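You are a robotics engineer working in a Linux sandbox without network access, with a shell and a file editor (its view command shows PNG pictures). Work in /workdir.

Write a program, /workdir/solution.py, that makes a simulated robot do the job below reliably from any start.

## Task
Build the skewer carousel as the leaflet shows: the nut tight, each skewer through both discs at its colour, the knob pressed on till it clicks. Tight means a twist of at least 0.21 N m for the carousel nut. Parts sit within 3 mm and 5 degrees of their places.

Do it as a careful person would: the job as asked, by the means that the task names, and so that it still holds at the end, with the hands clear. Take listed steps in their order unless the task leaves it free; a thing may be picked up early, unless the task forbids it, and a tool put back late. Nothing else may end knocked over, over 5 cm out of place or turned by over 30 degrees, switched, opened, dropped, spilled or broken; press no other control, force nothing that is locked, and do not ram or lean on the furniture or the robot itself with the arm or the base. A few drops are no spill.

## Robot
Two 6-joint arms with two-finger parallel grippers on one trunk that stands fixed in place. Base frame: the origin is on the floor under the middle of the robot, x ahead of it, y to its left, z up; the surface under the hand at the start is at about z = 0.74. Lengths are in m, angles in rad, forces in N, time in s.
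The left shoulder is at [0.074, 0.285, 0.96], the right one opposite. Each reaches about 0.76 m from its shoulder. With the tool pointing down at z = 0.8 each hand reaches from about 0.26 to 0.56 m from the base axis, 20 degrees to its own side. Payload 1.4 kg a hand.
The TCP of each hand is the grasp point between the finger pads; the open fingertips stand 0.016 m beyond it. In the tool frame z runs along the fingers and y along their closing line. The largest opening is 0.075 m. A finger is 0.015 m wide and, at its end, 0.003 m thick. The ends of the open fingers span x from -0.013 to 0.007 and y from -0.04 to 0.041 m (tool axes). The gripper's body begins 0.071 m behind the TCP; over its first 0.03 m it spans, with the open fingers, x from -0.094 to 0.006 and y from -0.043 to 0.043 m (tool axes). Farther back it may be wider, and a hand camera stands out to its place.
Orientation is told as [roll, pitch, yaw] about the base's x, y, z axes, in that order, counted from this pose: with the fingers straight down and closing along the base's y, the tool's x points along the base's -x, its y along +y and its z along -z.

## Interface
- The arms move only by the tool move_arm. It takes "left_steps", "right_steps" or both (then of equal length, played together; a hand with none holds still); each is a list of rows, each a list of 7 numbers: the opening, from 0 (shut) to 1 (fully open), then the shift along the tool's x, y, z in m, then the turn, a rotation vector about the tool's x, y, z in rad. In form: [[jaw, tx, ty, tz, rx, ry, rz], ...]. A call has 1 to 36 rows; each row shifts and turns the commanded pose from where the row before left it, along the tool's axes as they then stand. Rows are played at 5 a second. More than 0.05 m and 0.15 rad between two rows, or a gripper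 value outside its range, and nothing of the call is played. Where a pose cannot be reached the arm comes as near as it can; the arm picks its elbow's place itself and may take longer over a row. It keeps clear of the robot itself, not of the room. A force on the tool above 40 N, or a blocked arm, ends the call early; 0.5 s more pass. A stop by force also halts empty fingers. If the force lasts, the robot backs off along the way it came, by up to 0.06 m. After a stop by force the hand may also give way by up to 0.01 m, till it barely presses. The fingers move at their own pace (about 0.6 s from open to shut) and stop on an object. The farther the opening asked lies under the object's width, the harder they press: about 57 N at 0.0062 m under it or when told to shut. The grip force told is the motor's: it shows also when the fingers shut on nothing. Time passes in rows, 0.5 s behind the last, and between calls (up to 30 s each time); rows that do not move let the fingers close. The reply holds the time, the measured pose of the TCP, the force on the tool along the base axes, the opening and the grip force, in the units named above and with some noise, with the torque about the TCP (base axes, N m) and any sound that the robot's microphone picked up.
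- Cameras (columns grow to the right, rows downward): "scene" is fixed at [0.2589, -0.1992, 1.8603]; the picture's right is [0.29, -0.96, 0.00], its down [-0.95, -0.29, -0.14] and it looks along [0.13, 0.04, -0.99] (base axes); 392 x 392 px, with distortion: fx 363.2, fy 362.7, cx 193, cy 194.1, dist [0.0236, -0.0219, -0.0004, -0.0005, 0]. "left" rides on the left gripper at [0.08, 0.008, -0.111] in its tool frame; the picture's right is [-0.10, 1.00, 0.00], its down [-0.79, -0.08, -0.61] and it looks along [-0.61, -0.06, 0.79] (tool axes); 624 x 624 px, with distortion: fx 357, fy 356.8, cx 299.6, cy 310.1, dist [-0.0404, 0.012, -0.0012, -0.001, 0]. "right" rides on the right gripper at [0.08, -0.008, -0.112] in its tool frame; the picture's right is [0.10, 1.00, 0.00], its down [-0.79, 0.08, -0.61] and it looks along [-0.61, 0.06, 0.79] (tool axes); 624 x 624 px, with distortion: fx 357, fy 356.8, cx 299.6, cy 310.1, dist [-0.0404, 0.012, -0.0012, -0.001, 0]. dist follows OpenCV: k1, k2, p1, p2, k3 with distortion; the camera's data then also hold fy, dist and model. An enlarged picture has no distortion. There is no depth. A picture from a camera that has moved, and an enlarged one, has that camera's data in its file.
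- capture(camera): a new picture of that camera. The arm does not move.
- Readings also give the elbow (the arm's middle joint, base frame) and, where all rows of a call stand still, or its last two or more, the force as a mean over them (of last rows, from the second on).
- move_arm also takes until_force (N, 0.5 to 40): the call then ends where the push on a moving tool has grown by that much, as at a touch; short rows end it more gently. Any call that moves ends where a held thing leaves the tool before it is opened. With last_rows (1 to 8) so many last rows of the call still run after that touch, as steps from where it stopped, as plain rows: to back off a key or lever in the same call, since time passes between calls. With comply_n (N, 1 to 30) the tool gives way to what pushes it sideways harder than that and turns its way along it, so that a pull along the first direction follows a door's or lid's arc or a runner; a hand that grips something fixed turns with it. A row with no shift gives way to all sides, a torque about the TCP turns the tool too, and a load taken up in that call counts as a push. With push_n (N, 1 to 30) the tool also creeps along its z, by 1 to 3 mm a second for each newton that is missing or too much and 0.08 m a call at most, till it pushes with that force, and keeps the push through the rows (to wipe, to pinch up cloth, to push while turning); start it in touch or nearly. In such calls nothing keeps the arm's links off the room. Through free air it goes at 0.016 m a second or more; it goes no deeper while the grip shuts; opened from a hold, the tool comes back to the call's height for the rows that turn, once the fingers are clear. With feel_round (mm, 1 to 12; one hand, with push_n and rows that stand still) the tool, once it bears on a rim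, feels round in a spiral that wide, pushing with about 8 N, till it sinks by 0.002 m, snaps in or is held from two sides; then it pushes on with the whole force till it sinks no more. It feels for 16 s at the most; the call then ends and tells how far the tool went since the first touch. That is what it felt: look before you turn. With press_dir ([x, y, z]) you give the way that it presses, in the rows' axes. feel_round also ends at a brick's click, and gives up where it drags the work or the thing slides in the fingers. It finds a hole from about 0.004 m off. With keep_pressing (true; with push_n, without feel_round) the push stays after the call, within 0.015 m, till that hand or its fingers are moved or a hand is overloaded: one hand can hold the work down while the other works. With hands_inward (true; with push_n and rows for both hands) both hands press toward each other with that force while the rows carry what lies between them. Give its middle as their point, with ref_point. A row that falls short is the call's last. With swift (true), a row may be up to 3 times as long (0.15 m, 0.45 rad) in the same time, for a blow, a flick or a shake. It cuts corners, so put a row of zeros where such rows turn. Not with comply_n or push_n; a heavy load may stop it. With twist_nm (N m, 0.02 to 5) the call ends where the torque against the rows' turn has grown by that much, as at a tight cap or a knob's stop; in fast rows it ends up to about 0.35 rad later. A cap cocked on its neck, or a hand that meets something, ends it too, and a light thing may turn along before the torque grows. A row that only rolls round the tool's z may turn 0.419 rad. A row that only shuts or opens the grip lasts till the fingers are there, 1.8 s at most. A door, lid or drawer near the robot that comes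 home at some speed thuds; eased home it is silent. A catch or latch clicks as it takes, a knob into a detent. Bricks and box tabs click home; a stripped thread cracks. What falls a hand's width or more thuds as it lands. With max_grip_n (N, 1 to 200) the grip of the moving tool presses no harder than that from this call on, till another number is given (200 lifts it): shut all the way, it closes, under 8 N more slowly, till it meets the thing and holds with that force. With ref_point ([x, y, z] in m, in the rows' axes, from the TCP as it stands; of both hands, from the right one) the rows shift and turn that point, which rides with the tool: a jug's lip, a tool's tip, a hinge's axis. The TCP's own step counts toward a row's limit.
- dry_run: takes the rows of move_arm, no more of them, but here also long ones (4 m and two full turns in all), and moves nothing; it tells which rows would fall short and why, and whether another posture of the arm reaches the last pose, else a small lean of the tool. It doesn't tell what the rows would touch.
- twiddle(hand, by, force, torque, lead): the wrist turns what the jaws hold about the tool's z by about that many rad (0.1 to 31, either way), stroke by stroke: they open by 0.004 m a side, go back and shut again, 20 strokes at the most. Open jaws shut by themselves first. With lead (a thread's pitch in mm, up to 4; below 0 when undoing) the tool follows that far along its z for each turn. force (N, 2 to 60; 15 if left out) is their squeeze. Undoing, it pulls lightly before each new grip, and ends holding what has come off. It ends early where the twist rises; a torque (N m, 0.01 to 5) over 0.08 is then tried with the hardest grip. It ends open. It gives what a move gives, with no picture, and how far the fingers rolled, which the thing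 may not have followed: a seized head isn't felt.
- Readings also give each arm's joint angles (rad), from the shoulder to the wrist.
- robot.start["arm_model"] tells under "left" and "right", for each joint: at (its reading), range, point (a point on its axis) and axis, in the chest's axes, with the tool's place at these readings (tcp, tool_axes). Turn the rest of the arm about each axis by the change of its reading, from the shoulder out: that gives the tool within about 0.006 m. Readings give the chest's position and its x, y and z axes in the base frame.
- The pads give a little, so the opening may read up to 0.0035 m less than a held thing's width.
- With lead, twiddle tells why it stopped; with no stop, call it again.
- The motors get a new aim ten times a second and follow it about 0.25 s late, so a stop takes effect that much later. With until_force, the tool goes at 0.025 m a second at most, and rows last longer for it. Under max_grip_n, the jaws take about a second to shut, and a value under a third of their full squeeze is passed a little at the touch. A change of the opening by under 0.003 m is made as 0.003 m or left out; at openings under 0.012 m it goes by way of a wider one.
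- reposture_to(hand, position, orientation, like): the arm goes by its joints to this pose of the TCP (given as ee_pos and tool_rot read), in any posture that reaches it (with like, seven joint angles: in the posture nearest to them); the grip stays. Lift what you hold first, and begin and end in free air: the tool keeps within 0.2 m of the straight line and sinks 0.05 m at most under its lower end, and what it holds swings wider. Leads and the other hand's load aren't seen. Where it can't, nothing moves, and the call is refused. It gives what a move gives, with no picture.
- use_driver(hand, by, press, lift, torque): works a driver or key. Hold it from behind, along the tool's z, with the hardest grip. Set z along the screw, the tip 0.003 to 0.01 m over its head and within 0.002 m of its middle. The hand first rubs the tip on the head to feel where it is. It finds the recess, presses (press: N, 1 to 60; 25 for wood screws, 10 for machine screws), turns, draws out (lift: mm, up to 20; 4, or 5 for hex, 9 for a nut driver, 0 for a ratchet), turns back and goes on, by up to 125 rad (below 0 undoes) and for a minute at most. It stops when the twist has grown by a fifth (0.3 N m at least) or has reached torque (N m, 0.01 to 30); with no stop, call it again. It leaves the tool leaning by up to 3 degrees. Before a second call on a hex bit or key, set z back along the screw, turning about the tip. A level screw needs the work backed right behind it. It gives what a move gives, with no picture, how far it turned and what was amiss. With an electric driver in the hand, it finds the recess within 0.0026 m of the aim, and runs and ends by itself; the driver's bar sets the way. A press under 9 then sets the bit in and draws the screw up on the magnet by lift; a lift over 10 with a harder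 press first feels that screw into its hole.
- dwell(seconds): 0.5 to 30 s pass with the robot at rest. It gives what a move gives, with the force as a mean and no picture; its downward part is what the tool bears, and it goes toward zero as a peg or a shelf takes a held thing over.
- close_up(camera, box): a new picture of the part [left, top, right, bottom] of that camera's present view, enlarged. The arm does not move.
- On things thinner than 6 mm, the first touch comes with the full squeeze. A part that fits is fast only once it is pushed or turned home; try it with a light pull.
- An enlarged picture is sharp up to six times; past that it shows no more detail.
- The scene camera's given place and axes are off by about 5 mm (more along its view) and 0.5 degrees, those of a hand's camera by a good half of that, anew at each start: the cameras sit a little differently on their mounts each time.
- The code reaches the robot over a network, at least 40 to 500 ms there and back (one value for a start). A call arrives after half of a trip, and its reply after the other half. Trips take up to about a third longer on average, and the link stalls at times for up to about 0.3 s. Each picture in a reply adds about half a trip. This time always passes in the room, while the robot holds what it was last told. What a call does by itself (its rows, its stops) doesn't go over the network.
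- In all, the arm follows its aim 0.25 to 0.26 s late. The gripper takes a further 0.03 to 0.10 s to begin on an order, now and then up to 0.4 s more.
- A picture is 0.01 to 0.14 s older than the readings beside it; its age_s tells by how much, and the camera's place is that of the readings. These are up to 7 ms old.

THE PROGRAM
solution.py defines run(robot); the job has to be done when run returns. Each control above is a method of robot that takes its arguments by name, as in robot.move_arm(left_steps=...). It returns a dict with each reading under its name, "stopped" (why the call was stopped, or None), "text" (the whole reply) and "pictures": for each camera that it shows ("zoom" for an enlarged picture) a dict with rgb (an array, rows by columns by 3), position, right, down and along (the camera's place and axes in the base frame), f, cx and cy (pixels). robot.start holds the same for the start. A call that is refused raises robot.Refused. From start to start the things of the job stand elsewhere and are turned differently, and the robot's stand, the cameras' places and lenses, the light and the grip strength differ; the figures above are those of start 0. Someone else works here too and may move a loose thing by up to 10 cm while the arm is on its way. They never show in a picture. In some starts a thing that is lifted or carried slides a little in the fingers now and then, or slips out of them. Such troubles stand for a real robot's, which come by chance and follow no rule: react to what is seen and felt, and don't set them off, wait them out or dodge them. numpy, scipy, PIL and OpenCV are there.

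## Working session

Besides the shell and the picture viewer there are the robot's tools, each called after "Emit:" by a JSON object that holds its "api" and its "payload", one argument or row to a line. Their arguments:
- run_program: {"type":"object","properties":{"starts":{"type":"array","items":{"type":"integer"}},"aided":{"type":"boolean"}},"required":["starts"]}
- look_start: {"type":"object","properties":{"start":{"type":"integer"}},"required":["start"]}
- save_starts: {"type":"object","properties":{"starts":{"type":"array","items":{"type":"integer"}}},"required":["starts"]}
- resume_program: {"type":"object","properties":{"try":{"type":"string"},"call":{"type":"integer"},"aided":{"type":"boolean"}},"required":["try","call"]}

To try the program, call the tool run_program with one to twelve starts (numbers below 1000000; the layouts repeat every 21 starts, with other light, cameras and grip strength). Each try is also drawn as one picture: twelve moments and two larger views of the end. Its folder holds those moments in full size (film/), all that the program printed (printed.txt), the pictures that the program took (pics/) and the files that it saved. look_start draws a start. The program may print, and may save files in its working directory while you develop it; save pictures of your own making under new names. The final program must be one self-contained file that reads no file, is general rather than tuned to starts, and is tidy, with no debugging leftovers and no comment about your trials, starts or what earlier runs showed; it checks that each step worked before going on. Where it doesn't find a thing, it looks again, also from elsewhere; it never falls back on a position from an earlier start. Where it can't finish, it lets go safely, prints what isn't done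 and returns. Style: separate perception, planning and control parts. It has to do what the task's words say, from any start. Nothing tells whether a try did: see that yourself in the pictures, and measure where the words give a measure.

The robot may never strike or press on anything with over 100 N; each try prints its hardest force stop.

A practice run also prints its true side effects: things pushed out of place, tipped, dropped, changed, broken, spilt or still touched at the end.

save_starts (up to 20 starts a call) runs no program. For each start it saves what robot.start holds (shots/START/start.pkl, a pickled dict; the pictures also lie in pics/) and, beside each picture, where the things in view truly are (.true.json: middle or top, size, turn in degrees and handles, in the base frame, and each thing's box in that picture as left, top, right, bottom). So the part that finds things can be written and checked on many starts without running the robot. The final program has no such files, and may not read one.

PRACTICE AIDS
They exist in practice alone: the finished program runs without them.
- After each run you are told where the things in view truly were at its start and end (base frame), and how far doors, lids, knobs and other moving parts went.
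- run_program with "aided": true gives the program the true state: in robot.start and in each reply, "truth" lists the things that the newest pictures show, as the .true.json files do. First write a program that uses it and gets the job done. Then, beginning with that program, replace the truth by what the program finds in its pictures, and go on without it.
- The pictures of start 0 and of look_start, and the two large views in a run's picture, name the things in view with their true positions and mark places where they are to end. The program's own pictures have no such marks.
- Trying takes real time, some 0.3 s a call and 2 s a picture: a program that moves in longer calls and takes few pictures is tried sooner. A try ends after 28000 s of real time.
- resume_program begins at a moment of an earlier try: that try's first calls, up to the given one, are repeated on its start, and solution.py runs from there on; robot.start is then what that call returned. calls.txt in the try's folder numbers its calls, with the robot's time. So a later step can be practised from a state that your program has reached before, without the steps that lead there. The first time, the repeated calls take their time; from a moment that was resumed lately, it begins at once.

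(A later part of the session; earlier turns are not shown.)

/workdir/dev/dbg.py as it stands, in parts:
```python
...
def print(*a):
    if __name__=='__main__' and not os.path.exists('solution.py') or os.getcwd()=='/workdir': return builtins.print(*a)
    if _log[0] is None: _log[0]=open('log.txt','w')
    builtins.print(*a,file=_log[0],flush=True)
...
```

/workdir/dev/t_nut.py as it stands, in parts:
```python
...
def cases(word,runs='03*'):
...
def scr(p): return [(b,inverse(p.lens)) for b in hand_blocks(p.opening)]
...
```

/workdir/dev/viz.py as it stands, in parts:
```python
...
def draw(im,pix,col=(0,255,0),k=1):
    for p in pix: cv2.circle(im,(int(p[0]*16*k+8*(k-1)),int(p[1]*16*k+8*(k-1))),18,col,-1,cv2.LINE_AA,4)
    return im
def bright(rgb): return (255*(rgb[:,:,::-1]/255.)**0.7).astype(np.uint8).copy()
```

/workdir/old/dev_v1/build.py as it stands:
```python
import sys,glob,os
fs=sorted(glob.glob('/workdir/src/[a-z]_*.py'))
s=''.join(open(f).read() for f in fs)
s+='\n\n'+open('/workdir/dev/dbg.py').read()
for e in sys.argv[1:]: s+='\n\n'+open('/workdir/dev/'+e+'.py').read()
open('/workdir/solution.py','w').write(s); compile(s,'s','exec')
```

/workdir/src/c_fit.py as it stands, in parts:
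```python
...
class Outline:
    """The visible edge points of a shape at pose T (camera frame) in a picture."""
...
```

```bash
cd /workdir; grep -n "" runs/033_start32/log.txt | sed -n '/DONE 1 /,$p' | head -70 | cut -c1-200
```

```text
160:DONE 1 find the parts call 122 t=342 real 242
161:haul right [422.4 -23.4] [392.4  -3.4]
162:    c123 r travel off [-2.3 -0.8  0.9] rot 0.5 F [-1.3 -1.4  0.7] Mz 0.08 gap 40.1
163:  [61 c124 r] look foot 0.81 tilt 0.9 err [-8.5 -1.8  1.3] yaw 0.2 true tilt 0
164:    c131 r haul off [ 4.8 -4.5  0.4] rot 1.1 F [ 7.8 -4.4 -0.2] Mz 0.26 gap 13.9
165:    c132 r haul off [ 5.9 -9.9  1.8] rot 3.6 F [10.3 -8.1  0. ] Mz -0.12 gap 13.9
166:    c133 r haul off [ 0.2 -1.1  0.3] rot 1.5 F [ 6.1 -9.3  1. ] Mz -0.38 gap 13.9
167:  [62 c138 r] look foot 0.74 tilt 0.0 err [-9.5 -3.4  0.3] yaw -0.2 true tilt 0
168:pick drip pan left direct cost 0.4 lean 50 at [ 288.3 -250.8  748. ] tilt 1
169:    c140 r travel off [-0.6 -0.6  0.5] rot 0.4 F [ 0.2  0.2 -2. ] Mz -0.02 gap 39.8
170:    c142 l travel off [-0.2  1.5  2.9] rot 0.4 F [ 1.3 -0.7  0.7] Mz 0.02 gap 45.9
171:  [63 c143 l] look drip pan 0.78 tilt 0.5 err [-9.2 -2.6  4.3] yaw 0.9 true tilt 0
172:  [64 c145 l] look drip pan 0.63 tilt 0.5 err [-10.1  -3.5   1.8] yaw -1.4 true tilt 0
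173:    c150 l sink off [0.1 1.3 1.7] rot 0.2 F [-0.8  2.5  1.1] Mz -0.02 gap 45.9
174:    c151 l sink off [ 0.  -0.8  1. ] rot 0.3 F [0.1 0.5 0.6] Mz -0.03 gap 45.9
175:    c154 l shut off [-0.  -0.6  0.2] rot 0.2 F [0.  2.4 1.7] Mz -0.03 gap 30.9
176:  [65 c156 l] load drip pan 0.73 tilt 1.8 err [-10.7  -5.3   1. ] yaw 0.4 true tilt 2 change [ 0.7 -1.1  0.7] [-0.1 -0.2 -0. ]
177:    c158 l travel off [-3.3  5.7 -4.7] rot 2.0 F [-2.5  2.2 -3. ] Mz 0.04 gap 30.6
178:  [66 c160 l] look foot 0.71 tilt 0.4 err [-8.  -4.6  2. ] yaw 0.2 true tilt 0
179:  [67 c161 l] load drip pan 0.69 tilt 2.0 err [-8.1 -4.5  0.5] yaw 2.2 true tilt 2 change [ 0.  -0.3 -4.1] [-0.3  0.  -0. ]
180:    c162 l sink off [ 0.9 -0.2  1.3] rot 0.3 F [ 1.8 -1.3 -1.2] Mz 0.01 gap 30.6
181:    c164 l gate off [-0.1 -0.  -0.6] rot 0.2 F [-1.   0.7 -2.9] Mz -0.01 gap 30.6
182:    c165 l sink off [-1.1 -0.4  1.6] rot 0.1 F [ 0.7  0.1 -0.6] Mz -0.05 gap 30.6
183:    c166 l sink off [-0.4 -0.7 -0.5] rot 0.3 F [ 0.1  0.6 -1. ] Mz 0.02 gap 30.6
184:    c167 l sink off [-0.2  0.2  0.6] rot 0.1 F [ 0.8 -0.5 -1.4] Mz -0.02 gap 30.6
185:    c167 l gate off [-0.2  0.2  0.6] rot 0.1 F [ 0.8 -0.5 -1.4] Mz -0.02 gap 30.6
186:    c168 l sink off [ 0.2 -2.2 10.1] rot 1.0 F [-1.1  1.6  0.9] Mz 0.04 gap 30.6 STOP
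187:    c169 l sink off [-0.5 -2.8  9.4] rot 0.9 F [-2.5  2.  -0.9] Mz -0.02 gap 30.6 STOP
188:    c170 l sink off [ 0.2 -2.1  6.2] rot 0.7 F [-4.6  4.9 12.4] Mz 0.13 gap 30.9
189:    c171 l sink off [ 1.9 -4.   5.3] rot 1.4 F [-7.5  7.1 14.6] Mz 0.18 gap 30.9
190:    c172 l sink off [ 2.5 -4.1  4.2] rot 1.6 F [-7.8  7.  16.6] Mz 0.10 gap 30.6
191:    c173 l sink off [ 2.1 -3.5  3.4] rot 1.1 F [-10.1   6.5  17.2] Mz 0.29 gap 30.6
192:    c174 l sink off [ 2.1 -3.3  3.3] rot 1.1 F [-4.3  3.5 18.2] Mz 0.21 gap 30.6
193:    c175 l sink off [ 1.8 -6.5 89.9] rot 2.4 F [-7.   7.7  7.4] Mz 0.10 gap 30.6 STOP
194:    c176 l sink off [ 1.5 -6.8 90.6] rot 2.6 F [-2.5  4.   1.5] Mz 0.03 gap 30.6 STOP
195:release at 149.7 planned 59.0 seat 12.0
196:   HEARD thud at call 178 t=430
197:  [68 c180 l] look foot 0.61 tilt 0.6 err [-8.9 -4.3  0.2] yaw 0.8 true tilt 0
198:  [69 c181 l] rider drip pan 0.00 tilt 0.1 err [-9.7 -3.9  0.1] yaw -0.8 true tilt 0 change [0. 0. 0.] [0. 0. 0.]
199:    c182 l travel off [ 10.   -4.2 -41. ] rot 7.2 F [0.4 2.2 0.4] Mz 0.00 gap 45.6
200:Trouble at "put the drip pan on": the arm fell short
201:   at call 182 travel < rest < travel < face < inspect < confirm < install < attempt
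202:    c186 l travel off [  8.5  -5.6 -40.6] rot 7.6 F [1.  3.2 2.4] Mz 0.02 gap 45.6
203:Trouble at "put the drip pan on": the arm fell short
204:   at call 186 travel < rest < travel < face < inspect < confirm < install < attempt
205:    c190 l travel off [  9.1  -5.  -40.1] rot 7.5 F [0.3 1.9 1.4] Mz -0.04 gap 45.6
206:Trouble at "put the drip pan on": the arm fell short
207:   at call 190 travel < rest < travel < face < inspect < confirm < install < attempt
208:    c194 l travel off [  9.   -4.8 -41.3] rot 7.3 F [-0.2  1.   0.8] Mz -0.04 gap 45.6
209:Trouble at "put the drip pan on": the arm fell short
210:   at call 194 travel < rest < travel < face < inspect < confirm < install < attempt
211:    c198 l travel off [  9.1  -4.8 -40.4] rot 7.5 F [1.4 3.3 0.9] Mz -0.01 gap 45.6
212:Trouble at "put the drip pan on": the arm fell short
213:   at call 198 travel < rest < travel < face < inspect < confirm < install < attempt
214:    c202 l travel off [  9.4  -5.8 -40.7] rot 7.5 F [-0.1  2.4  2.4] Mz -0.01 gap 45.6
215:Trouble at "put the drip pan on": the arm fell short
216:   at call 202 travel < rest < travel < face < inspect < confirm < install < attempt
217:STOPPED
```

```bash
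cd /workdir; cat dev/build.py; cat > solution.py <<'EOF'
import numpy as np
from scipy.spatial.transform import Rotation
np.set_printoptions(precision=2,suppress=True,linewidth=200)
FD=np.diag([-1.,1,-1])
def P(r): return Rotation.from_euler('xyz',r['left_tool_rot']).as_matrix()@FD, np.array(r['left_ee_pos'])
def show(l,r):
    print(l,'p',np.array(r['left_ee_pos'])*1000,'rot',np.degrees(r['left_tool_rot']),'F',r['left_ft_force'],r['stopped'])
def run(robot):
    r=robot.start; print(list(r.keys())); show('start',r)
    R,p=P(r)
    d=robot.dry_run(left_steps=[[0,0,0,0,0,0,0]]); print('DRY',{k:v for k,v in d.items() if k!='pictures'})
    d=robot.dry_run(left_steps=[[0,0,0,2.0,0,0,0]]); print('DRY',d['text'])
    dn=(R.T@[0,0,-0.002]).tolist(); up=(R.T@[0,0,0.01]).tolist()
    r=robot.move_arm(left_steps=[[0,*dn,0,0,0]]*8,until_force=12); show('down',r); print(r['text'])
    r=robot.move_arm(left_steps=[[0,0,0,0,0,0,0]]*3); show('still',r)
    r=robot.move_arm(left_steps=[[0,*dn,0,0,0]]*8,until_force=12); show('down',r); print([l for l in r['text'].split('\n') if not l.startswith(('left','right','chest'))])
    r=robot.move_arm(left_steps=[[0,0,0,0,0,0,0]]*3); show('still',r)
    r=robot.move_arm(left_steps=[[0,*up,0,0,0]]*6); show('up',r)
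    try:
        r2=robot.reposture_to(hand='left',position=r['left_ee_pos'],orientation=r['left_tool_rot'],like=r['left_joint angles']); show('repost',r2); print(r2['text'], r2['clock']-r['clock'])
    except robot.Refused as e: print('refused',e)
EOF
```

```text
import sys,glob,os,re
s=''.join(open(f).read() for f in sorted(glob.glob('/workdir/src/[a-z]_*.py')))
if sys.argv[1:]==['final']: s=''.join(l for l in s.splitlines(True) if '# DEBUG' not in l)
else: s+='\n\n'+open('/workdir/dev/dbg.py').read()+'\n'+'\n'.join(sys.argv[1:])+'\n'
compile(s,'s','exec'); open('/workdir/solution.py','w').write(s)
```

Emit:
{"api": "resume_program", "payload": {
  "try": "033_start32",
  "call": 167
}}

```text
start 32: the program crashed; ended at 414 s after 2 calls; force stops 0; side effects: carousel pan is still touched; picture: runs/034_start32/film.png
truly, at the start (base frame, m): carousel foot middle [0.43, -0.02, 0.835], turned -89.0 degrees; drip pan middle [0.3, -0.247, 0.758], turned -88.0 degrees; short spacer middle [0.408, 0.376, 0.756], turned -76.0 degrees; silver skewer disc middle [0.475, 0.229, 0.758], turned -91.0 degrees; long spacer middle [0.485, 0.398, 0.778], turned -61.0 degrees; black skewer disc middle [0.308, 0.247, 0.758], turned 9.0 degrees; brass collar middle [0.266, 0.4, 0.755], turned 41.0 degrees; red skewer middle [0.29, -0.379, 0.809], turned -90.0 degrees; green skewer middle [0.362, -0.379, 0.809], turned -90.0 degrees; red skewer middle [0.326, -0.379, 0.809], turned -90.0 degrees; green skewer middle [0.47, -0.379, 0.809], turned -90.0 degrees; red skewer middle [0.398, -0.379, 0.809], turned -90.0 degrees; green skewer middle [0.506, -0.379, 0.809], turned -90.0 degrees; red skewer middle [0.434, -0.379, 0.809], turned -90.0 degrees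; green skewer middle [0.542, -0.379, 0.809], turned -90.0 degrees; carousel nut middle [0.585, -0.186, 0.749], turned 112.0 degrees
truly, at the end (base frame, m): carousel foot middle [0.404, -0.006, 0.835], turned -92.0 degrees; drip pan middle [0.403, -0.004, 0.908], turned -94.0 degrees; short spacer middle [0.408, 0.376, 0.756], turned -76.0 degrees; silver skewer disc middle [0.475, 0.229, 0.758], turned -91.0 degrees; long spacer middle [0.485, 0.398, 0.778], turned -61.0 degrees; black skewer disc middle [0.308, 0.247, 0.758], turned 9.0 degrees; brass collar middle [0.266, 0.4, 0.755], turned 41.0 degrees; red skewer middle [0.29, -0.379, 0.809], turned -90.0 degrees; green skewer middle [0.362, -0.379, 0.809], turned -90.0 degrees; red skewer middle [0.326, -0.379, 0.809], turned -90.0 degrees; green skewer middle [0.47, -0.379, 0.809], turned -90.0 degrees; red skewer middle [0.398, -0.379, 0.809], turned -90.0 degrees; green skewer middle [0.506, -0.379, 0.809], turned -90.0 degrees; red skewer middle [0.434, -0.379, 0.809], turned -90.0 degrees; green skewer middle [0.542, -0.379, 0.809], turned -90.0 degrees; carousel nut middle [0.585, -0.186, 0.749], turned 112.0 degrees
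['stopped', 'text', 'clock', 'left_ee_pos', 'left_tool_rot', 'left_ft_force', 'left_ft_torque', 'left_finger_gap', 'left_grasp_force', 'left_joint angles', 'left_elbow', 'right_ee_pos', 'right_tool_rot', 'right_ft_force', 'right_ft_torque', 'right_finger_gap', 'right_grasp_force', 'right_joint angles', 'right_elbow', "left joints allow a turn about the tool's z of", 'chest position', 'chest axes', 'pictures', 'arm_model']
start p [399.3  -2.7 929. ] rot [  2.12 -51.11 -62.51] F [-0.2, 0.1, 0.0] None
DRY {'stopped': None, 'text': 'every row is in reach', 'every row is in reach': ''}
Traceback (most recent call last):
  File "solution.py", line 12, in run
    d=robot.dry_run(left_steps=[[0,0,0,2.0,0,0,0]]); print('DRY',d['text'])
Refused: 2.0 is not a number from -1.5 to 1.5
```

```bash
cd /workdir; sed -i 's/\[\[0,0,0,2.0,0,0,0\]\]/[[0,0,0,1.0,0,0,0]]/' solution.py
```

```text
(no output)
```

Emit:
{"api": "resume_program", "payload": {
  "try": "033_start32",
  "call": 167
}}

```text
start 32: the program ran to its end; ended at 423 s after 8 calls; force stops 0; side effects: carousel pan is still touched; picture: runs/035_start32/film.png
truly, at the start (base frame, m): carousel foot middle [0.43, -0.02, 0.835], turned -89.0 degrees; drip pan middle [0.3, -0.247, 0.758], turned -88.0 degrees; short spacer middle [0.408, 0.376, 0.756], turned -76.0 degrees; silver skewer disc middle [0.475, 0.229, 0.758], turned -91.0 degrees; long spacer middle [0.485, 0.398, 0.778], turned -61.0 degrees; black skewer disc middle [0.308, 0.247, 0.758], turned 9.0 degrees; brass collar middle [0.266, 0.4, 0.755], turned 41.0 degrees; red skewer middle [0.29, -0.379, 0.809], turned -90.0 degrees; green skewer middle [0.362, -0.379, 0.809], turned -90.0 degrees; red skewer middle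 [0.326, -0.379, 0.809], turned -90.0 degrees; green skewer middle [0.47, -0.379, 0.809], turned -90.0 degrees; red skewer middle [0.398, -0.379, 0.809], turned -90.0 degrees; green skewer middle [0.506, -0.379, 0.809], turned -90.0 degrees; red skewer middle [0.434, -0.379, 0.809], turned -90.0 degrees; green skewer middle [0.542, -0.379, 0.809], turned -90.0 degrees; carousel nut middle [0.585, -0.186, 0.749], turned 112.0 degrees
truly, at the end (base frame, m): carousel foot middle [0.404, -0.006, 0.835], turned -92.0 degrees; drip pan middle [0.398, 0.001, 0.952], turned -93.0 degrees; short spacer middle [0.408, 0.376, 0.756], turned -76.0 degrees; silver skewer disc middle [0.475, 0.229, 0.758], turned -91.0 degrees; long spacer middle [0.485, 0.398, 0.778], turned -61.0 degrees; black skewer disc middle [0.308, 0.247, 0.758], turned 9.0 degrees; brass collar middle [0.266, 0.4, 0.755], turned 41.0 degrees; red skewer middle [0.29, -0.379, 0.809], turned -90.0 degrees; green skewer middle [0.362, -0.379, 0.809], turned -90.0 degrees; red skewer middle [0.326, -0.379, 0.809], turned -90.0 degrees; green skewer middle [0.47, -0.379, 0.809], turned -90.0 degrees; red skewer middle [0.398, -0.379, 0.809], turned -90.0 degrees; green skewer middle [0.506, -0.379, 0.809], turned -90.0 degrees; red skewer middle [0.434, -0.379, 0.809], turned -90.0 degrees; green skewer middle [0.542, -0.379, 0.809], turned -90.0 degrees; carousel nut middle [0.585, -0.186, 0.749], turned 112.0 degrees
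 as much as was asked; the commanded pose now lies on the row's line, as far along as the tool got
clock: 416.3
left_ee_pos: [0.3995, -0.0047, 0.9234]
left_tool_rot: [0.028, -0.904, -1.089]
left_ft_force: [-1.6, 0.6, 1.8]
left_ft_torque: [0.03, 0.0, 0.02]
left_finger_gap: 0.0306
left_grasp_force: 56.9
left_joint angles: [0.642, 0.211, 0.0, 2.047, 0.021, 1.253, -0.284]
left_elbow: [0.1199, 0.255, 1.2179]
right_ee_pos: [0.1123, -0.5104, 1.0313]
right_tool_rot: [0.031, -0.14, -1.391]
right_ft_force: [0.7, -0.3, -0.3]
right_ft_torque: [0.01, 0.06, 0.07]
right_finger_gap: 0.0398
right_grasp_force: 0.0
right_joint angles: [-1.354, -0.152, 0.0, 1.745, 1.407, 1.545, 0.037]
right_elbow: [0.0561, -0.281, 1.2211]
left joints allow a turn about the tool's z of: [1.745, -2.443]
chest position: [-0.0001, 0.0, 0.96]
chest axes: [[1.0, 0.0, 0.0], [0.0, 1.0, 0.0], [0.0, 0.0, 1.0]]
stopped in row 7 (left hand): the force on the tool changed by as much as was asked; the commanded pose now lies on the row's line, as far along as the tool got
still p [399.5  -4.7 923.4] rot [  1.6 -51.8 -62.4] F [-1.9, 2.1, 1.9] None
down p [399.   -5.4 923.1] rot [  1.03 -52.31 -62.11] F [-1.5, 1.4, 0.6] stopped in row 4 (left hand): the force on the tool changed by as much as was asked; the commanded pose now lies on the row's line, as far along as the tool got
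['clock: 419.1', "stopped in row 4 (left hand): the force on the tool changed by as much as was asked; the commanded pose now lies on the row's line, as far along as the tool got"]
still p [399.7  -4.8 923.3] rot [  1.03 -52.2  -61.88] F [-2.0, 2.7, -0.5] None
up p [396.6  -1.8 975.6] rot [  0.29 -50.42 -61.31] F [0.3, -0.5, -4.1] None
repost p [393.9   0.5 972. ] rot [ -0.17 -49.33 -60.68] F [-0.4, 0.3, -1.1] None
clock: 422.9
left_ee_pos: [0.3939, 0.0005, 0.972]
left_tool_rot: [-0.003, -0.861, -1.059]
left_ft_force: [-0.4, 0.3, -1.1]
left_ft_torque: [0.01, 0.0, -0.07]
left_finger_gap: 0.0306
left_grasp_force: 57.2
left_joint angles: [0.642, 0.145, 0.0, 1.892, 0.288, 1.255, -0.281]
left_elbow: [0.107, 0.2652, 1.2209]
right_ee_pos: [0.1124, -0.5104, 1.0314]
right_tool_rot: [0.031, -0.14, -1.391]
right_ft_force: [0.3, 0.2, 0.7]
right_ft_torque: [0.01, -0.02, 0.01]
right_finger_gap: 0.0398
right_grasp_force: 0.2
right_joint angles: [-1.354, -0.152, 0.0, 1.744, 1.407, 1.545, 0.037]
right_elbow: [0.0561, -0.281, 1.2211]
chest position: [-0.0001, 0.0, 0.96]
chest axes: [[1.0, 0.0, 0.0], [0.0, 1.0, 0.0], [0.0, 0.0, 1.0]] 0.7999999999999545
```

```bash
cd /workdir; cat > solution.py <<'EOF'
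import numpy as np
from scipy.spatial.transform import Rotation as Ro
np.set_printoptions(precision=2,suppress=True,linewidth=200)
FD=np.diag([-1.,1,-1])
def P(r): return Ro.from_euler('xyz',r['left_tool_rot']).as_matrix()@FD, np.array(r['left_ee_pos'])
def run(robot):
    r=robot.start; R0,p0=P(r); rot0=r['left_tool_rot']
    def show(l,r):
        R,p=P(r); print(l,'p',(p-p0)*1000,'rot',np.degrees(Ro.from_matrix(R@R0.T).as_rotvec()),'F',r['left_ft_force'],(r['stopped'] or '')[:18])
    def mv(d,n=1,rv=(0,0,0),**k): return robot.move_arm(left_steps=[[0,*(R0.T@np.array(d)/1000).tolist(),*(R0.T@np.radians(rv)).tolist()]]*n,**k)
    def home():
        robot.reposture_to(hand='left',position=(p0+[0,0,.012]).tolist(),orientation=rot0,like=r['left_joint angles'])
    def wiggle(l):
        mv((0,0,5),3); show(l,mv((0,0,-3),5))
    mv((0,0,4),3); home(); wiggle('ref'); home(); wiggle('ref')
    show('stop',mv((0,0,-2),14,until_force=12)); mv((0,0,4),4); wiggle('after +16')
    home(); wiggle('ref')
    show('press',mv((0,0,-2),10)); show('side',mv((3,0,0),3,(0,0,0))); show('twist',mv((0,0,0),2,(1.5,0,0)))
    show('stop',mv((0,0,-2),10,until_force=5)); mv((0,0,4),4); wiggle('after +16')
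    home(); wiggle('ref')
    show('free stop',mv((0,0,2),10,until_force=0.5)); wiggle('after')
EOF
```

```text
(no output)
```

Emit:
{"api": "resume_program", "payload": {
  "try": "033_start32",
  "call": 167
}}

```text
start 32: the program ran to its end; ended at 452 s after 27 calls; force stops 0; side effects: carousel pan is still touched; picture: runs/036_start32/film.png
truly, at the start (base frame, m): carousel foot middle [0.43, -0.02, 0.835], turned -89.0 degrees; drip pan middle [0.3, -0.247, 0.758], turned -88.0 degrees; short spacer middle [0.408, 0.376, 0.756], turned -76.0 degrees; silver skewer disc middle [0.475, 0.229, 0.758], turned -91.0 degrees; long spacer middle [0.485, 0.398, 0.778], turned -61.0 degrees; black skewer disc middle [0.308, 0.247, 0.758], turned 9.0 degrees; brass collar middle [0.266, 0.4, 0.755], turned 41.0 degrees; red skewer middle [0.29, -0.379, 0.809], turned -90.0 degrees; green skewer middle [0.362, -0.379, 0.809], turned -90.0 degrees; red skewer middle [0.326, -0.379, 0.809], turned -90.0 degrees; green skewer middle [0.47, -0.379, 0.809], turned -90.0 degrees; red skewer middle [0.398, -0.379, 0.809], turned -90.0 degrees; green skewer middle [0.506, -0.379, 0.809], turned -90.0 degrees; red skewer middle [0.434, -0.379, 0.809], turned -90.0 degrees; green skewer middle [0.542, -0.379, 0.809], turned -90.0 degrees; carousel nut middle [0.585, -0.186, 0.749], turned 112.0 degrees
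truly, at the end (base frame, m): carousel foot middle [0.404, -0.006, 0.835], turned -92.0 degrees; drip pan middle [0.401, -0.003, 0.92], turned -94.0 degrees; short spacer middle [0.408, 0.376, 0.756], turned -76.0 degrees; silver skewer disc middle [0.475, 0.229, 0.758], turned -91.0 degrees; long spacer middle [0.485, 0.398, 0.778], turned -61.0 degrees; black skewer disc middle [0.308, 0.247, 0.758], turned 9.0 degrees; brass collar middle [0.266, 0.4, 0.755], turned 41.0 degrees; red skewer middle [0.29, -0.379, 0.809], turned -90.0 degrees; green skewer middle [0.362, -0.379, 0.809], turned -90.0 degrees; red skewer middle [0.326, -0.379, 0.809], turned -90.0 degrees; green skewer middle [0.47, -0.379, 0.809], turned -90.0 degrees; red skewer middle [0.398, -0.379, 0.809], turned -90.0 degrees; green skewer middle [0.506, -0.379, 0.809], turned -90.0 degrees; red skewer middle [0.434, -0.379, 0.809], turned -90.0 degrees; green skewer middle [0.542, -0.379, 0.809], turned -90.0 degrees; carousel nut middle [0.585, -0.186, 0.749], turned 112.0 degrees
ref p [-1.9  1.4 10.8] rot [0.47 0.45 0.06] F [-0.2, -0.2, 0.5] 
ref p [-2.2  0.9 10.5] rot [0.56 0.66 0.  ] F [-0.2, -0.1, 1.3] 
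stop p [ 0.5 -1.8 -5.4] rot [-0.91 -0.11 -0.17] F [-1.2, -0.4, 0.6] stopped in row 13 
after +16 p [-1.9  1.1  7.5] rot [ 0.66  0.72 -0.05] F [-0.3, -0.6, 0.1] 
ref p [-2.   1.2 10.7] rot [ 0.56  0.54 -0.15] F [2.2, -1.5, -0.3] 
press p [ 0.3 -2.2 -5.5] rot [-0.39 -0.12 -0.49] F [-0.7, -0.1, 2.8] 
side p [ 2.9 -1.2 -6.8] rot [-0.44  1.44 -0.74] F [-9.3, 7.5, 8.6] 
twist p [ 1.9 -3.5 -6.5] rot [ 1.57  1.7  -0.41] F [-7.1, 4.8, 6.3] 
stop p [ 0.9 -4.5 -5.8] rot [ 1.32  2.03 -0.6 ] F [-2.0, 1.8, 1.9] stopped in row 3 (
after +16 p [-1.6 -1.3  6.1] rot [ 2.43  2.87 -0.18] F [1.3, -2.4, -1.4] 
ref p [-1.5  1.2 11. ] rot [0.51 0.26 0.  ] F [0.1, -1.7, -0.1] 
free stop p [-1.4  1.3 10.6] rot [0.51 0.26 0.11] F [-2.4, 1.3, -1.9] stopped in row 2 (
after p [-1.6  1.4 10.4] rot [ 0.49  0.42 -0.01] F [-0.2, -1.2, 0.2]
```

```bash
cd /workdir; python3 - <<'EOF'
s=open('solution.py').read()
s=s.replace("(r['stopped'] or '')[:18]","(r['stopped'] or '')[-75:]")
i=s.index("    mv((0,0,4),3); home()")
s=s[:i]+'''    mv((0,0,4),3); home(); wiggle('ref')
    for side,tw in ((1,0),(3,0),(0,1.5),(0,4)):
        show('press',mv((0,0,-2),10)); show('side %s %s'%(side,tw),mv((side,0,0),3,(tw/3,0,0)))
        show('stop',mv((0,0,-2),10,until_force=5)); mv((0,0,5),12); wiggle('after +60')
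        robot.reposture_to(hand='left',position=(p0+[0,0,.052]).tolist(),orientation=rot0,like=r['left_joint angles']); wiggle('ref52'); mv((0,0,-5),8)
'''
open('solution.py','w').write(s)
EOF
```

```text
(no output)
```

Emit:
{"api": "resume_program", "payload": {
  "try": "033_start32",
  "call": 167
}}

```text
start 32: the program ran to its end; ended at 486 s after 44 calls; force stops 0; side effects: carousel pan is still touched; picture: runs/037_start32/film.png
truly, at the start (base frame, m): carousel foot middle [0.43, -0.02, 0.835], turned -89.0 degrees; drip pan middle [0.3, -0.247, 0.758], turned -88.0 degrees; short spacer middle [0.408, 0.376, 0.756], turned -76.0 degrees; silver skewer disc middle [0.475, 0.229, 0.758], turned -91.0 degrees; long spacer middle [0.485, 0.398, 0.778], turned -61.0 degrees; black skewer disc middle [0.308, 0.247, 0.758], turned 9.0 degrees; brass collar middle [0.266, 0.4, 0.755], turned 41.0 degrees; red skewer middle [0.29, -0.379, 0.809], turned -90.0 degrees; green skewer middle [0.362, -0.379, 0.809], turned -90.0 degrees; red skewer middle [0.326, -0.379, 0.809], turned -90.0 degrees; green skewer middle [0.47, -0.379, 0.809], turned -90.0 degrees; red skewer middle [0.398, -0.379, 0.809], turned -90.0 degrees; green skewer middle [0.506, -0.379, 0.809], turned -90.0 degrees; red skewer middle [0.434, -0.379, 0.809], turned -90.0 degrees; green skewer middle [0.542, -0.379, 0.809], turned -90.0 degrees; carousel nut middle [0.585, -0.186, 0.749], turned 112.0 degrees
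truly, at the end (base frame, m): carousel foot middle [0.404, -0.006, 0.835], turned -92.0 degrees; drip pan middle [0.402, -0.004, 0.919], turned -94.0 degrees; short spacer middle [0.408, 0.376, 0.756], turned -76.0 degrees; silver skewer disc middle [0.475, 0.229, 0.758], turned -91.0 degrees; long spacer middle [0.485, 0.398, 0.778], turned -61.0 degrees; black skewer disc middle [0.308, 0.247, 0.758], turned 9.0 degrees; brass collar middle [0.266, 0.4, 0.755], turned 41.0 degrees; red skewer middle [0.29, -0.379, 0.809], turned -90.0 degrees; green skewer middle [0.362, -0.379, 0.809], turned -90.0 degrees; red skewer middle [0.326, -0.379, 0.809], turned -90.0 degrees; green skewer middle [0.47, -0.379, 0.809], turned -90.0 degrees; red skewer middle [0.398, -0.379, 0.809], turned -90.0 degrees; green skewer middle [0.506, -0.379, 0.809], turned -90.0 degrees; red skewer middle [0.434, -0.379, 0.809], turned -90.0 degrees; green skewer middle [0.542, -0.379, 0.809], turned -90.0 degrees; carousel nut middle [0.585, -0.186, 0.749], turned 112.0 degrees
ref p [-1.9  1.4 10.8] rot [0.47 0.45 0.06] F [-0.2, -0.2, 0.5] 
press p [ 0.6 -1.3 -5.9] rot [-0.36 -0.18 -0.06] F [-1.1, 0.4, 3.8] 
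side 1 0 p [ 1.6 -1.1 -6.2] rot [-0.45  0.25 -0.25] F [-7.5, 5.0, 4.2] 
stop p [ 1.4 -1.1 -5.2] rot [-0.81  0.42 -0.25] F [-2.1, 0.1, 0.0] the commanded pose now lies on the row's line, as far along as the tool got
after +60 p [-0.5  2.4 49. ] rot [0.95 1.38 0.1 ] F [0.2, -0.7, -0.3] 
ref52 p [-4.1  3.6 47.6] rot [ 1.09  1.36 -0.04] F [-0.8, 0.5, -0.6] 
press p [ 0.3 -1.9 -3.2] rot [-0.83 -0.15 -0.31] F [-1.9, 3.1, 8.5] 
side 3 0 p [ 2.5 -2.4 -4.4] rot [-1.12  1.48 -0.85] F [-8.9, 6.0, 10.5] 
stop p [ 3.6 -5.4 -4.4] rot [-2.34  1.43 -1.01] F [-3.9, 2.2, 1.2] the commanded pose now lies on the row's line, as far along as the tool got
after +60 p [ 1.5  0.5 49.1] rot [-0.81  2.65 -0.41] F [0.0, -0.1, -0.6] 
ref52 p [-4.3  3.9 47.5] rot [1.07 1.65 0.23] F [-1.0, 0.5, 0.2] 
press p [ 2.3 -4.  -3.8] rot [-1.16 -0.63 -0.47] F [0.7, -2.6, 0.0] 
side 0 1.5 p [ 2.2 -5.1 -3.9] rot [-0.09 -0.45 -0.36] F [-3.1, 0.9, -1.5] 
stop p [ 2.2 -5.4 -3.5] rot [-0.26 -0.5  -0.28] F [-1.6, 1.5, 1.1] the commanded pose now lies on the row's line, as far along as the tool got
after +60 p [-2.2 -1.9 51. ] rot [ 1.15  0.77 -0.06] F [3.1, -2.1, -0.1] 
ref52 p [-4.1  4.4 48.2] rot [1.09 1.12 0.34] F [-0.9, 0.4, -1.1] 
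press p [ 2.1 -3.7 -3.6] rot [-1.07 -0.67 -0.44] F [0.5, -1.6, 0.4] 
side 0 4 p [ 2.2 -5.  -3.5] rot [ 2.23 -0.35  0.21] F [1.5, -2.4, -0.1] 
stop p [ 2.  -5.5 -3.4] rot [ 1.94 -0.29  0.16] F [-0.5, 0.4, -0.5] the commanded pose now lies on the row's line, as far along as the tool got
after +60 p [-1.7 -4.1 51.7] rot [3.3  0.85 0.13] F [-0.4, 0.8, -1.2] 
ref52 p [-3.9  3.6 47.8] rot [1.4  1.03 0.21] F [0.4, -0.1, -1.1]
```

```bash
cd /workdir; sed -n '/DONE 18 /,$p' runs/033_start33/log.txt | cut -c1-170; grep -h "release at" runs/033_start33/log.txt | tr '\n' ';'
```

```text
DONE 18 put green skewer 4 in call 766 t=1407 real 1027
pick knob right direct cost 0.0 lean 25 at [ 448.7 -281.7  744.8] tilt 1
    c767 r travel off [ 1.1  0.3 -1.9] rot 0.4 F [-2.3  0.3  1. ] Mz -0.08 gap 45.6
  [180 c768 r] look knob 0.83 tilt 1.0 at [ 449.8 -281.6  757.2]
  [181 c770 r] look knob 0.82 tilt 0.9 at [ 449.2 -281.   757.7]
    c775 r sink off [-0.3  0.9  2.7] rot 0.1 F [-1.8 -0.1  1.7] Mz 0.00 gap 45.6
    c776 r sink off [-0.3  0.5 -0.2] rot 0.2 F [-3.1 -0.1  2.2] Mz 0.03 gap 45.6
    c777 r shut off [ 1.5  0.6 -0.3] rot 0.3 F [-3.3 -0.1  1.5] Mz 0.03 gap 30.3
  [182 c779 r] load knob 0.80 tilt 0.6 at [ 449.  -280.7  785.5] change [-0.9 -0.1  0.9] [ 0.2 -0.1 -0. ]
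    c780 r travel off [ 1.5 -2.3 -0.9] rot 0.3 F [3.4 2.6 1. ] Mz 0.00 gap 30.3
  [183 c782 r] look foot 0.65 tilt 0.2 err [-5.5 -0.5 -0.2] yaw -1.9 true tilt 0
  [184 c783 r] load knob 0.83 tilt 0.1 at [402.1 -14.4 962.5] change [-0. -0.  0.] [-0.1 -0.1 -0. ]
    c784 r sink off [-0.9  0.1  0.4] rot 0.1 F [0.3 1.  1.4] Mz -0.03 gap 30.3
    c788 r gate off [-0.3 -0.3 -1.3] rot 0.1 F [2.8 1.7 0.7] Mz 0.02 gap 30.3
    c789 r sink off [-0.6 -0.4  8.3] rot 0.1 F [-2.5 -2.6 -1.9] Mz -0.01 gap 30.3 STOP
    c790 r sink off [ 0.7  0.3 -0.3] rot 0.0 F [-3.3 -2.9  0. ] Mz -0.05 gap 30.3
    c791 r sink off [0.5 0.4 0.1] rot 0.1 F [2.  2.5 3.5] Mz -0.03 gap 30.3
release at 181.1 planned 181.0 seat 181.0
    c792 r press off [-0.4  0.  -0.5] rot 0.3 F [-2.  -0.9  4. ] Mz 0.05 gap 30.3
    c793 r press off [ 0.1  0.1 -0.7] rot 0.2 F [1.8 1.6 7.4] Mz 0.01 gap 30.3
    c794 r press off [ 0.1  0.1 -1.7] rot 0.2 F [-0.6  0.6 12.1] Mz 0.01 gap 30.3
    c795 r press off [ 0.2  0.3 -2.1] rot 0.1 F [-1.7 -2.  15. ] Mz 0.03 gap 30.3
   HEARD snap at call 796 t=1446
    c796 r press off [-0.2 -0.2 -3.9] rot 0.1 F [-5.4 -3.5 17. ] Mz 0.06 gap 30.3
  [185 c800 r] look foot 0.75 tilt 0.2 err [-5.4 -1.4  7.6] yaw -2.1 true tilt 0
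  [186 c801 r] rider knob 0.74 tilt 0.5 at [403.1 -12.7 932.7] change [ 0.4  0.5 -0.4] [ 0.5 -0.2 -0. ]
DONE 19 press the knob on call 801 t=1450 real 1063
    c802 r travel off [ 6.6 -4.3 -2.1] rot 0.9 F [-0.1 -1.6  1.3] Mz 0.08 gap 46.2
The carousel is built.
release at 67.4 planned 65.0 seat 12.0;release at 68.1 planned 67.0 seat 32.0;release at 63.5 planned 63.0 seat 48.0;release at 68.2 planned 68.0 seat 68.0;release at 128.0 planned 128.0 seat 128.0;release at 147.6 planned 148.0 seat 148.0;release at 169.2 planned 162.0 seat 162.0;release at 33.1 planned 32.4 seat 32.4;release at 32.6 planned 32.4 seat 32.4;release at 32.7 planned 32.4 seat 32.4;release at 32.5 planned 32.4 seat 32.4;release at 32.6 planned 32.4 seat 32.4;release at 33.1 planned 32.4 seat 32.4;release at 33.1 planned 32.4 seat 32.4;release at 32.1 planned 32.4 seat 32.4;release at 181.1 planned 181.0 seat 181.0;
```

```bash
cd /workdir; sed -n '/DONE 10 /,$p' runs/033_start43/log.txt | head -60 | cut -c1-170
```

```text
DONE 10 find the holes call 579 t=1246 real 863
pick red skewer right direct cost 0.0 lean 30 at [ 385.9 -399.4  746.2] tilt 2
    c580 l travel off [ 1.8  0.6 -1. ] rot 0.7 F [0.3 2.  1.1] Mz 0.00 gap 44.1
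    c581 r travel off [-1.8 -1.3  4.4] rot 1.0 F [0.3 0.3 0.7] Mz -0.02 gap 29.0
  [136 c582 r] look red skewer 0.60 tilt 2.2 err [ 2.8 -1.4 -1.3] yaw -1.8 true tilt 1
  [137 c584 r] look red skewer 0.66 tilt 1.1 err [ 2.9 -0.  -1.1] yaw -1.6 true tilt 1
    c586 r sink off [-0.  -1.2  1.5] rot 0.3 F [0.4 0.5 1.1] Mz 0.00 gap 29.0
    c587 r sink off [-1.3  0.1 -1. ] rot 0.3 F [ 1.9 -0.5  1.4] Mz 0.02 gap 29.0
    c589 r shut off [ 0.3  0.3 -0.7] rot 0.1 F [-2.8  0.7 -0.2] Mz 0.03 gap 13.6
  [138 c592 r] load red skewer 0.73 tilt 2.5 err [ 3.8  0.1 -1.4] yaw -2.0 true tilt 1 change [ 2.3 -1.   0.7] [-0.8 -0.9  0. ]
    c593 r travel off [ 1.3 -1.3 -2.8] rot 1.0 F [-3.4 -3.4 -2.8] Mz 0.02 gap 13.6
  [139 c595 r] look foot 0.75 tilt 0.0 err [-1.2  0.2 -0.8] yaw 0.6 true tilt 0
  [140 c597 r] load red skewer 0.73 tilt 0.6 err [ 1.4  2.2 -0.8] yaw 43.1 true tilt 2 change [-0.1  0.5  0.1] [ 0.3  0.1 -0. ]
    c598 r sink off [-1.3 -1.5 -2.3] rot 0.6 F [5.  3.5 1.8] Mz 0.03 gap 13.6
    c599 r gate off [-0.   0.4  0.5] rot 0.1 F [-1.1 -2.4 -1.5] Mz 0.00 gap 13.6
    c600 r sink off [-0.3  0.1  9.8] rot 0.1 F [ 0.1 -1.7 -0.3] Mz 0.05 gap 13.6 STOP
    c601 r sink off [ 0.3 -0.   8.7] rot 0.3 F [1.  1.8 2.9] Mz -0.01 gap 13.6 STOP
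    c602 r sink off [1.1 0.5 8.3] rot 0.6 F [-4.5 -2.5 -1.9] Mz 0.03 gap 13.6 STOP
BLOCKED at 130.7
  [141 c605 r] load red skewer 0.66 tilt 0.8 err [ 2.7  3.3 -0.2] yaw 43.4 true tilt 4 change [-1.4 -0.6  0.2] [-0.2  0.6  0. ]
    c606 r sink off [-1.8 -0.7 -2.3] rot 0.9 F [4.8 3.3 1.9] Mz -0.01 gap 13.6
    c610 r gate off [ 0.6 -0.3  0.8] rot 0.2 F [3.2 3.6 1.6] Mz -0.03 gap 13.6
    c611 r sink off [ 0.1 -0.3  8.9] rot 0.6 F [-3.2 -3.9 -2.4] Mz 0.01 gap 13.6 STOP
    c612 r sink off [0.2 0.1 8.7] rot 0.6 F [-2.4 -3.1 -1.5] Mz 0.00 gap 13.6 STOP
BLOCKED at 131.1
  [142 c615 r] load red skewer 0.67 tilt 0.1 err [2.1 3.7 0.1] yaw 43.4 true tilt 3 change [0.1 0.2 0.1] [ 0.1 -0.1  0. ]
    c616 r sink off [-0.4  1.1  0.9] rot 0.3 F [ 1.3 -0.7  1.1] Mz 0.03 gap 13.6
    c619 r gate off [ 0.1 -0.1  0. ] rot 0.1 F [-1.9 -2.2 -1.7] Mz 0.00 gap 13.6
    c620 r sink off [-0.9 -0.9  9.4] rot 0.4 F [-2.8 -3.  -2.1] Mz 0.02 gap 13.6 STOP
    c621 r sink off [-0.5 -1.1  8.7] rot 0.3 F [-3.8 -2.9 -2.9] Mz 0.02 gap 13.6 STOP
BLOCKED at 131.1
  [143 c624 r] load red skewer 0.67 tilt 1.8 err [ 1.7  3.1 -0.4] yaw 43.6 true tilt 5 change [-1.3 -1.   0.1] [-0.6  0.7  0. ]
    c625 r sink off [-1.4 -1.6 -2.1] rot 0.7 F [5.4 4.  1.7] Mz 0.04 gap 13.6
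    c629 r gate off [0.2 0.2 0.4] rot 0.1 F [2.1 1.6 0.7] Mz -0.01 gap 13.6
    c630 r sink off [-0.3 -0.5  9.2] rot 0.1 F [-1.9 -1.3 -1.1] Mz 0.00 gap 13.6 STOP
    c631 r sink off [-0.7 -0.1  9. ] rot 0.2 F [0.6 0.2 0.2] Mz 0.01 gap 13.6 STOP
BLOCKED at 131.4
  [144 c634 r] load red skewer 0.70 tilt 1.5 err [ 1.8  3.  -1.1] yaw 43.5 true tilt 1 change [-0.1 -0.  -0. ] [ 0.  0. -0.]
    c635 r sink off [-0.1  0.6  0.5] rot 0.1 F [-0.4 -2.  -1.9] Mz 0.00 gap 13.6
    c639 r gate off [-0.  -0.1 -1.1] rot 0.1 F [5.2 3.5 2. ] Mz 0.02 gap 13.6
    c640 r sink off [-0.2 -0.8  8.5] rot 0.2 F [-2.9 -2.5 -1.8] Mz -0.03 gap 13.6 STOP
    c641 r sink off [ 0.7 -0.1  9.2] rot 0.5 F [-2.1 -2.4 -1.7] Mz -0.04 gap 13.6 STOP
BLOCKED at 131.6
  [145 c644 r] load red skewer 0.68 tilt 0.9 err [ 2.3  2.1 -0.1] yaw 43.6 true tilt 3 change [-0.5 -0.4 -0. ] [-0.3  0.3  0. ]
    c645 r sink off [-0.6 -0.4 -1.4] rot 0.8 F [2.4 3.1 1.3] Mz -0.03 gap 13.6
    c646 r gate off [-0.4 -0.6 -0. ] rot 0.3 F [3.4 4.1 1.3] Mz -0.03 gap 13.6
    c647 r sink off [-0.4 -1.3  8.8] rot 0.4 F [-3.4 -2.7 -1.1] Mz -0.01 gap 13.6 STOP
    c648 r sink off [-0.9 -0.3  8.8] rot 0.3 F [-3.7 -2.  -0.7] Mz 0.01 gap 13.6 STOP
BLOCKED at 131.2
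  [146 c651 r] load red skewer 0.69 tilt 1.4 err [ 1.1  2.9 -0.5] yaw 43.4 true tilt 3 change [-1.2 -1.  -0.1] [-0.6  0.7  0. ]
    c652 r sink off [-0.3 -0.4 -1.5] rot 0.6 F [2.8 2.6 1.5] Mz -0.01 gap 13.6
    c654 r gate off [-0.2  0.3  0.2] rot 0.4 F [-0.4 -0.7 -1.3] Mz 0.02 gap 13.6
    c655 r sink off [ 0.2 -0.  13. ] rot 0.0 F [-2.3 -2.3 -1.7] Mz -0.03 gap 13.6 STOP
    c656 r sink off [-0.9 -0.8  9.3] rot 0.4 F [-3.  -3.7 -1.5] Mz 0.02 gap 13.6 STOP
    c657 r sink off [2.5 1.1 8.3] rot 1.2 F [-2.8 -2.2 -2. ] Mz 0.00 gap 13.6 STOP
    c658 r sink off [2.9 0.7 7.3] rot 0.9 F [-3.1 -1.9  8.7] Mz -0.01 gap 13.6
    c659 r sink off [5.7 4.3 4.7] rot 2.2 F [-0.8 -1.1 14.2] Mz 0.02 gap 13.6
    c660 r sink off [8.3 6.  4.6] rot 2.5 F [-0.8 -0.9 13.8] Mz -0.03 gap 13.6
    c661 r sink off [42.1 28.1 59.9] rot 13.4 F [ 1.1 -0.2  2.4] Mz 0.00 gap 13.6 STOP
    c662 r sink off [1.9 0.8 0.6] rot 2.2 F [-0.7 -0.1  2. ] Mz 0.02 gap 13.6
```

```bash
cd /workdir; cat dev/t_nut.py | head -50; cat dev/viz.py | head -40
```

```text
import sys,pickle,time; sys.path.insert(0,'/workdir/dev')
from viz import *; from mont import mont
load_src('a_geometry','b_arm','c_fit','d_parts','e_map','f_search',g=globals())
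np.set_printoptions(precision=1,suppress=True,linewidth=200)
def pic(d):
    p=Picture.__new__(Picture); p.__dict__.update(d); p._tones={}
    if p.rgb.ndim<3: p.rgb=cv2.imdecode(p.rgb,1)
    p.clear=np.ones(p.rgb.shape[:2],np.uint8); return p
def cases(word,runs='03*'):
    for log in sorted(glob.glob('/workdir/runs/%s/log.txt'%runs)):
        for l in open(log):
            if l.startswith('  [') and any(w+' '+word in l for w in('look','load','slid','rider')):
                f=os.path.dirname(log)+'/dbg/%03d.pkl'%int(l[3:].split()[0])
                if os.path.exists(f) and os.path.getsize(f)>1000:
                    try: label,sh,T,P=pickle.load(open(f,'rb'))
                    except Exception: continue
                    yield f[14:-4],label,T,[pic(p) for p in P]
def scr(p): return [(b,inverse(p.lens)) for b in hand_blocks(p.opening)]
if __name__=='__main__':
    A=[(0, 0, ''), (9, 0, 'es'), (9, 3, ''), (14.1, 4.4, 'c'), (14.9, 5.2, 'cs'), (14.9, 13.8, 'c'),(14.1, 15, 'e'), (0, 15, '')]
    B=[(0, 0, ''), (9, 0, 'es'), (9, 3, ''), (14.1, 4.4, 'c'), (14.8, 5.2, 'cs'), (14.8, 13.8, ''),(14.5, 14.8, 'e'), (0, 15, '')]
    sp=[(0, 0, 15, 4.33), (0, 0, 0, 4.33)]
    S=[Shape(A,spots=sp)]+[Shape(X,spots=sp,rough=r) for X in(A,B) for r in(.2,.3,.45)]
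    C=[(n,l,T,P) for n,l,T,P in cases('nut')]
    for f in sorted(glob.glob('/workdir/runs/0[23]*/keep/*.pkl')):
        name,hint,P=pickle.load(open(f,'rb'))
        if name!='nut' or len(C)>44: continue
        if any(c[0][:11]==f[14:25] and c[1]=='keep' for c in C): continue
        for d in P:
            p=pic(d); g=[inverse(p.guess)@T for T in rest_poses(NUT,hint)]
            C.append((f[14:-4],'keep',search_shape([p],S[0],g,.018,spread(.01,12*DEG),scr(p),10)[0].T,[p]))
    for n,l,T,P in C:
        out=[]
        for s in S:
            fit=fit_shape(P,s,T,spread(.01,4*DEG),scr(P[0]),(8,5,3)); d=inverse(T)@fit.T
            out.append('%.2f %4.1f'%(fit.score,(norm(fit.T[:3,3])-norm(T[:3,3]))*1000))
        print(n[:12],l[:5],'%.1f'%(P[0].f/norm(T[:3,3])/1000),' | '.join(out))
import json,glob,cv2,numpy as np,os
def load_src(*names,g=None):
    g={} if g is None else g
    for n in names: exec(compile(open('/workdir/src/'+n+'.py').read(),n,'exec'),g)
    return g
def rundir(d):
    return sorted(glob.glob('/workdir/runs/*'),key=os.path.getmtime)[-1] if d=='-' else glob.glob('/workdir/runs/'+d+'*')[0]
def picdata(run,n):
    f=glob.glob(rundir(run)+'/pics/%03d_*.png'%n)[0]
    d=json.load(open(f[:-4]+'.json')); d['rgb']=cv2.imread(f)[:,:,::-1].copy(); return d
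def draw(im,pix,col=(0,255,0),k=1):
    for p in pix: cv2.circle(im,(int(p[0]*16*k+8*(k-1)),int(p[1]*16*k+8*(k-1))),18,col,-1,cv2.LINE_AA,4)
    return im
def bright(rgb): return (255*(rgb[:,:,::-1]/255.)**0.7).astype(np.uint8).copy()
```

```bash
cd /workdir; cat > dev/t_sk.py <<'EOF'
from t_nut import *
ims=[]
for n,l,T,P in cases('red skewer','033_start43'):
    if not l.startswith(('load','slid')) or int(n[-3:]) not in (140,143): continue
    for p in P:
        im=bright(p.rgb); draw(im,Outline(p,RED_SKEWER.shape,T,scr(p),pitch=14).pixels); ims.append(im); print(n,p.f,p.size,T[:3,3]*1000)
cv2.imwrite('/workdir/pics/m.png',np.vstack([np.hstack(ims[:2]),np.hstack(ims[2:4])]))
EOF
cd dev; python3 t_sk.py
```

```text
033_start43/dbg/140 872.5 [624 624] [   6.2 -111.6  195.7]
033_start43/dbg/140 2074.6 [624 624] [   6.2 -111.6  195.7]
033_start43/dbg/143 869.0 [624 624] [   6.8 -112.5  192.9]
033_start43/dbg/143 2073.0 [624 624] [   6.8 -112.5  192.9]
```

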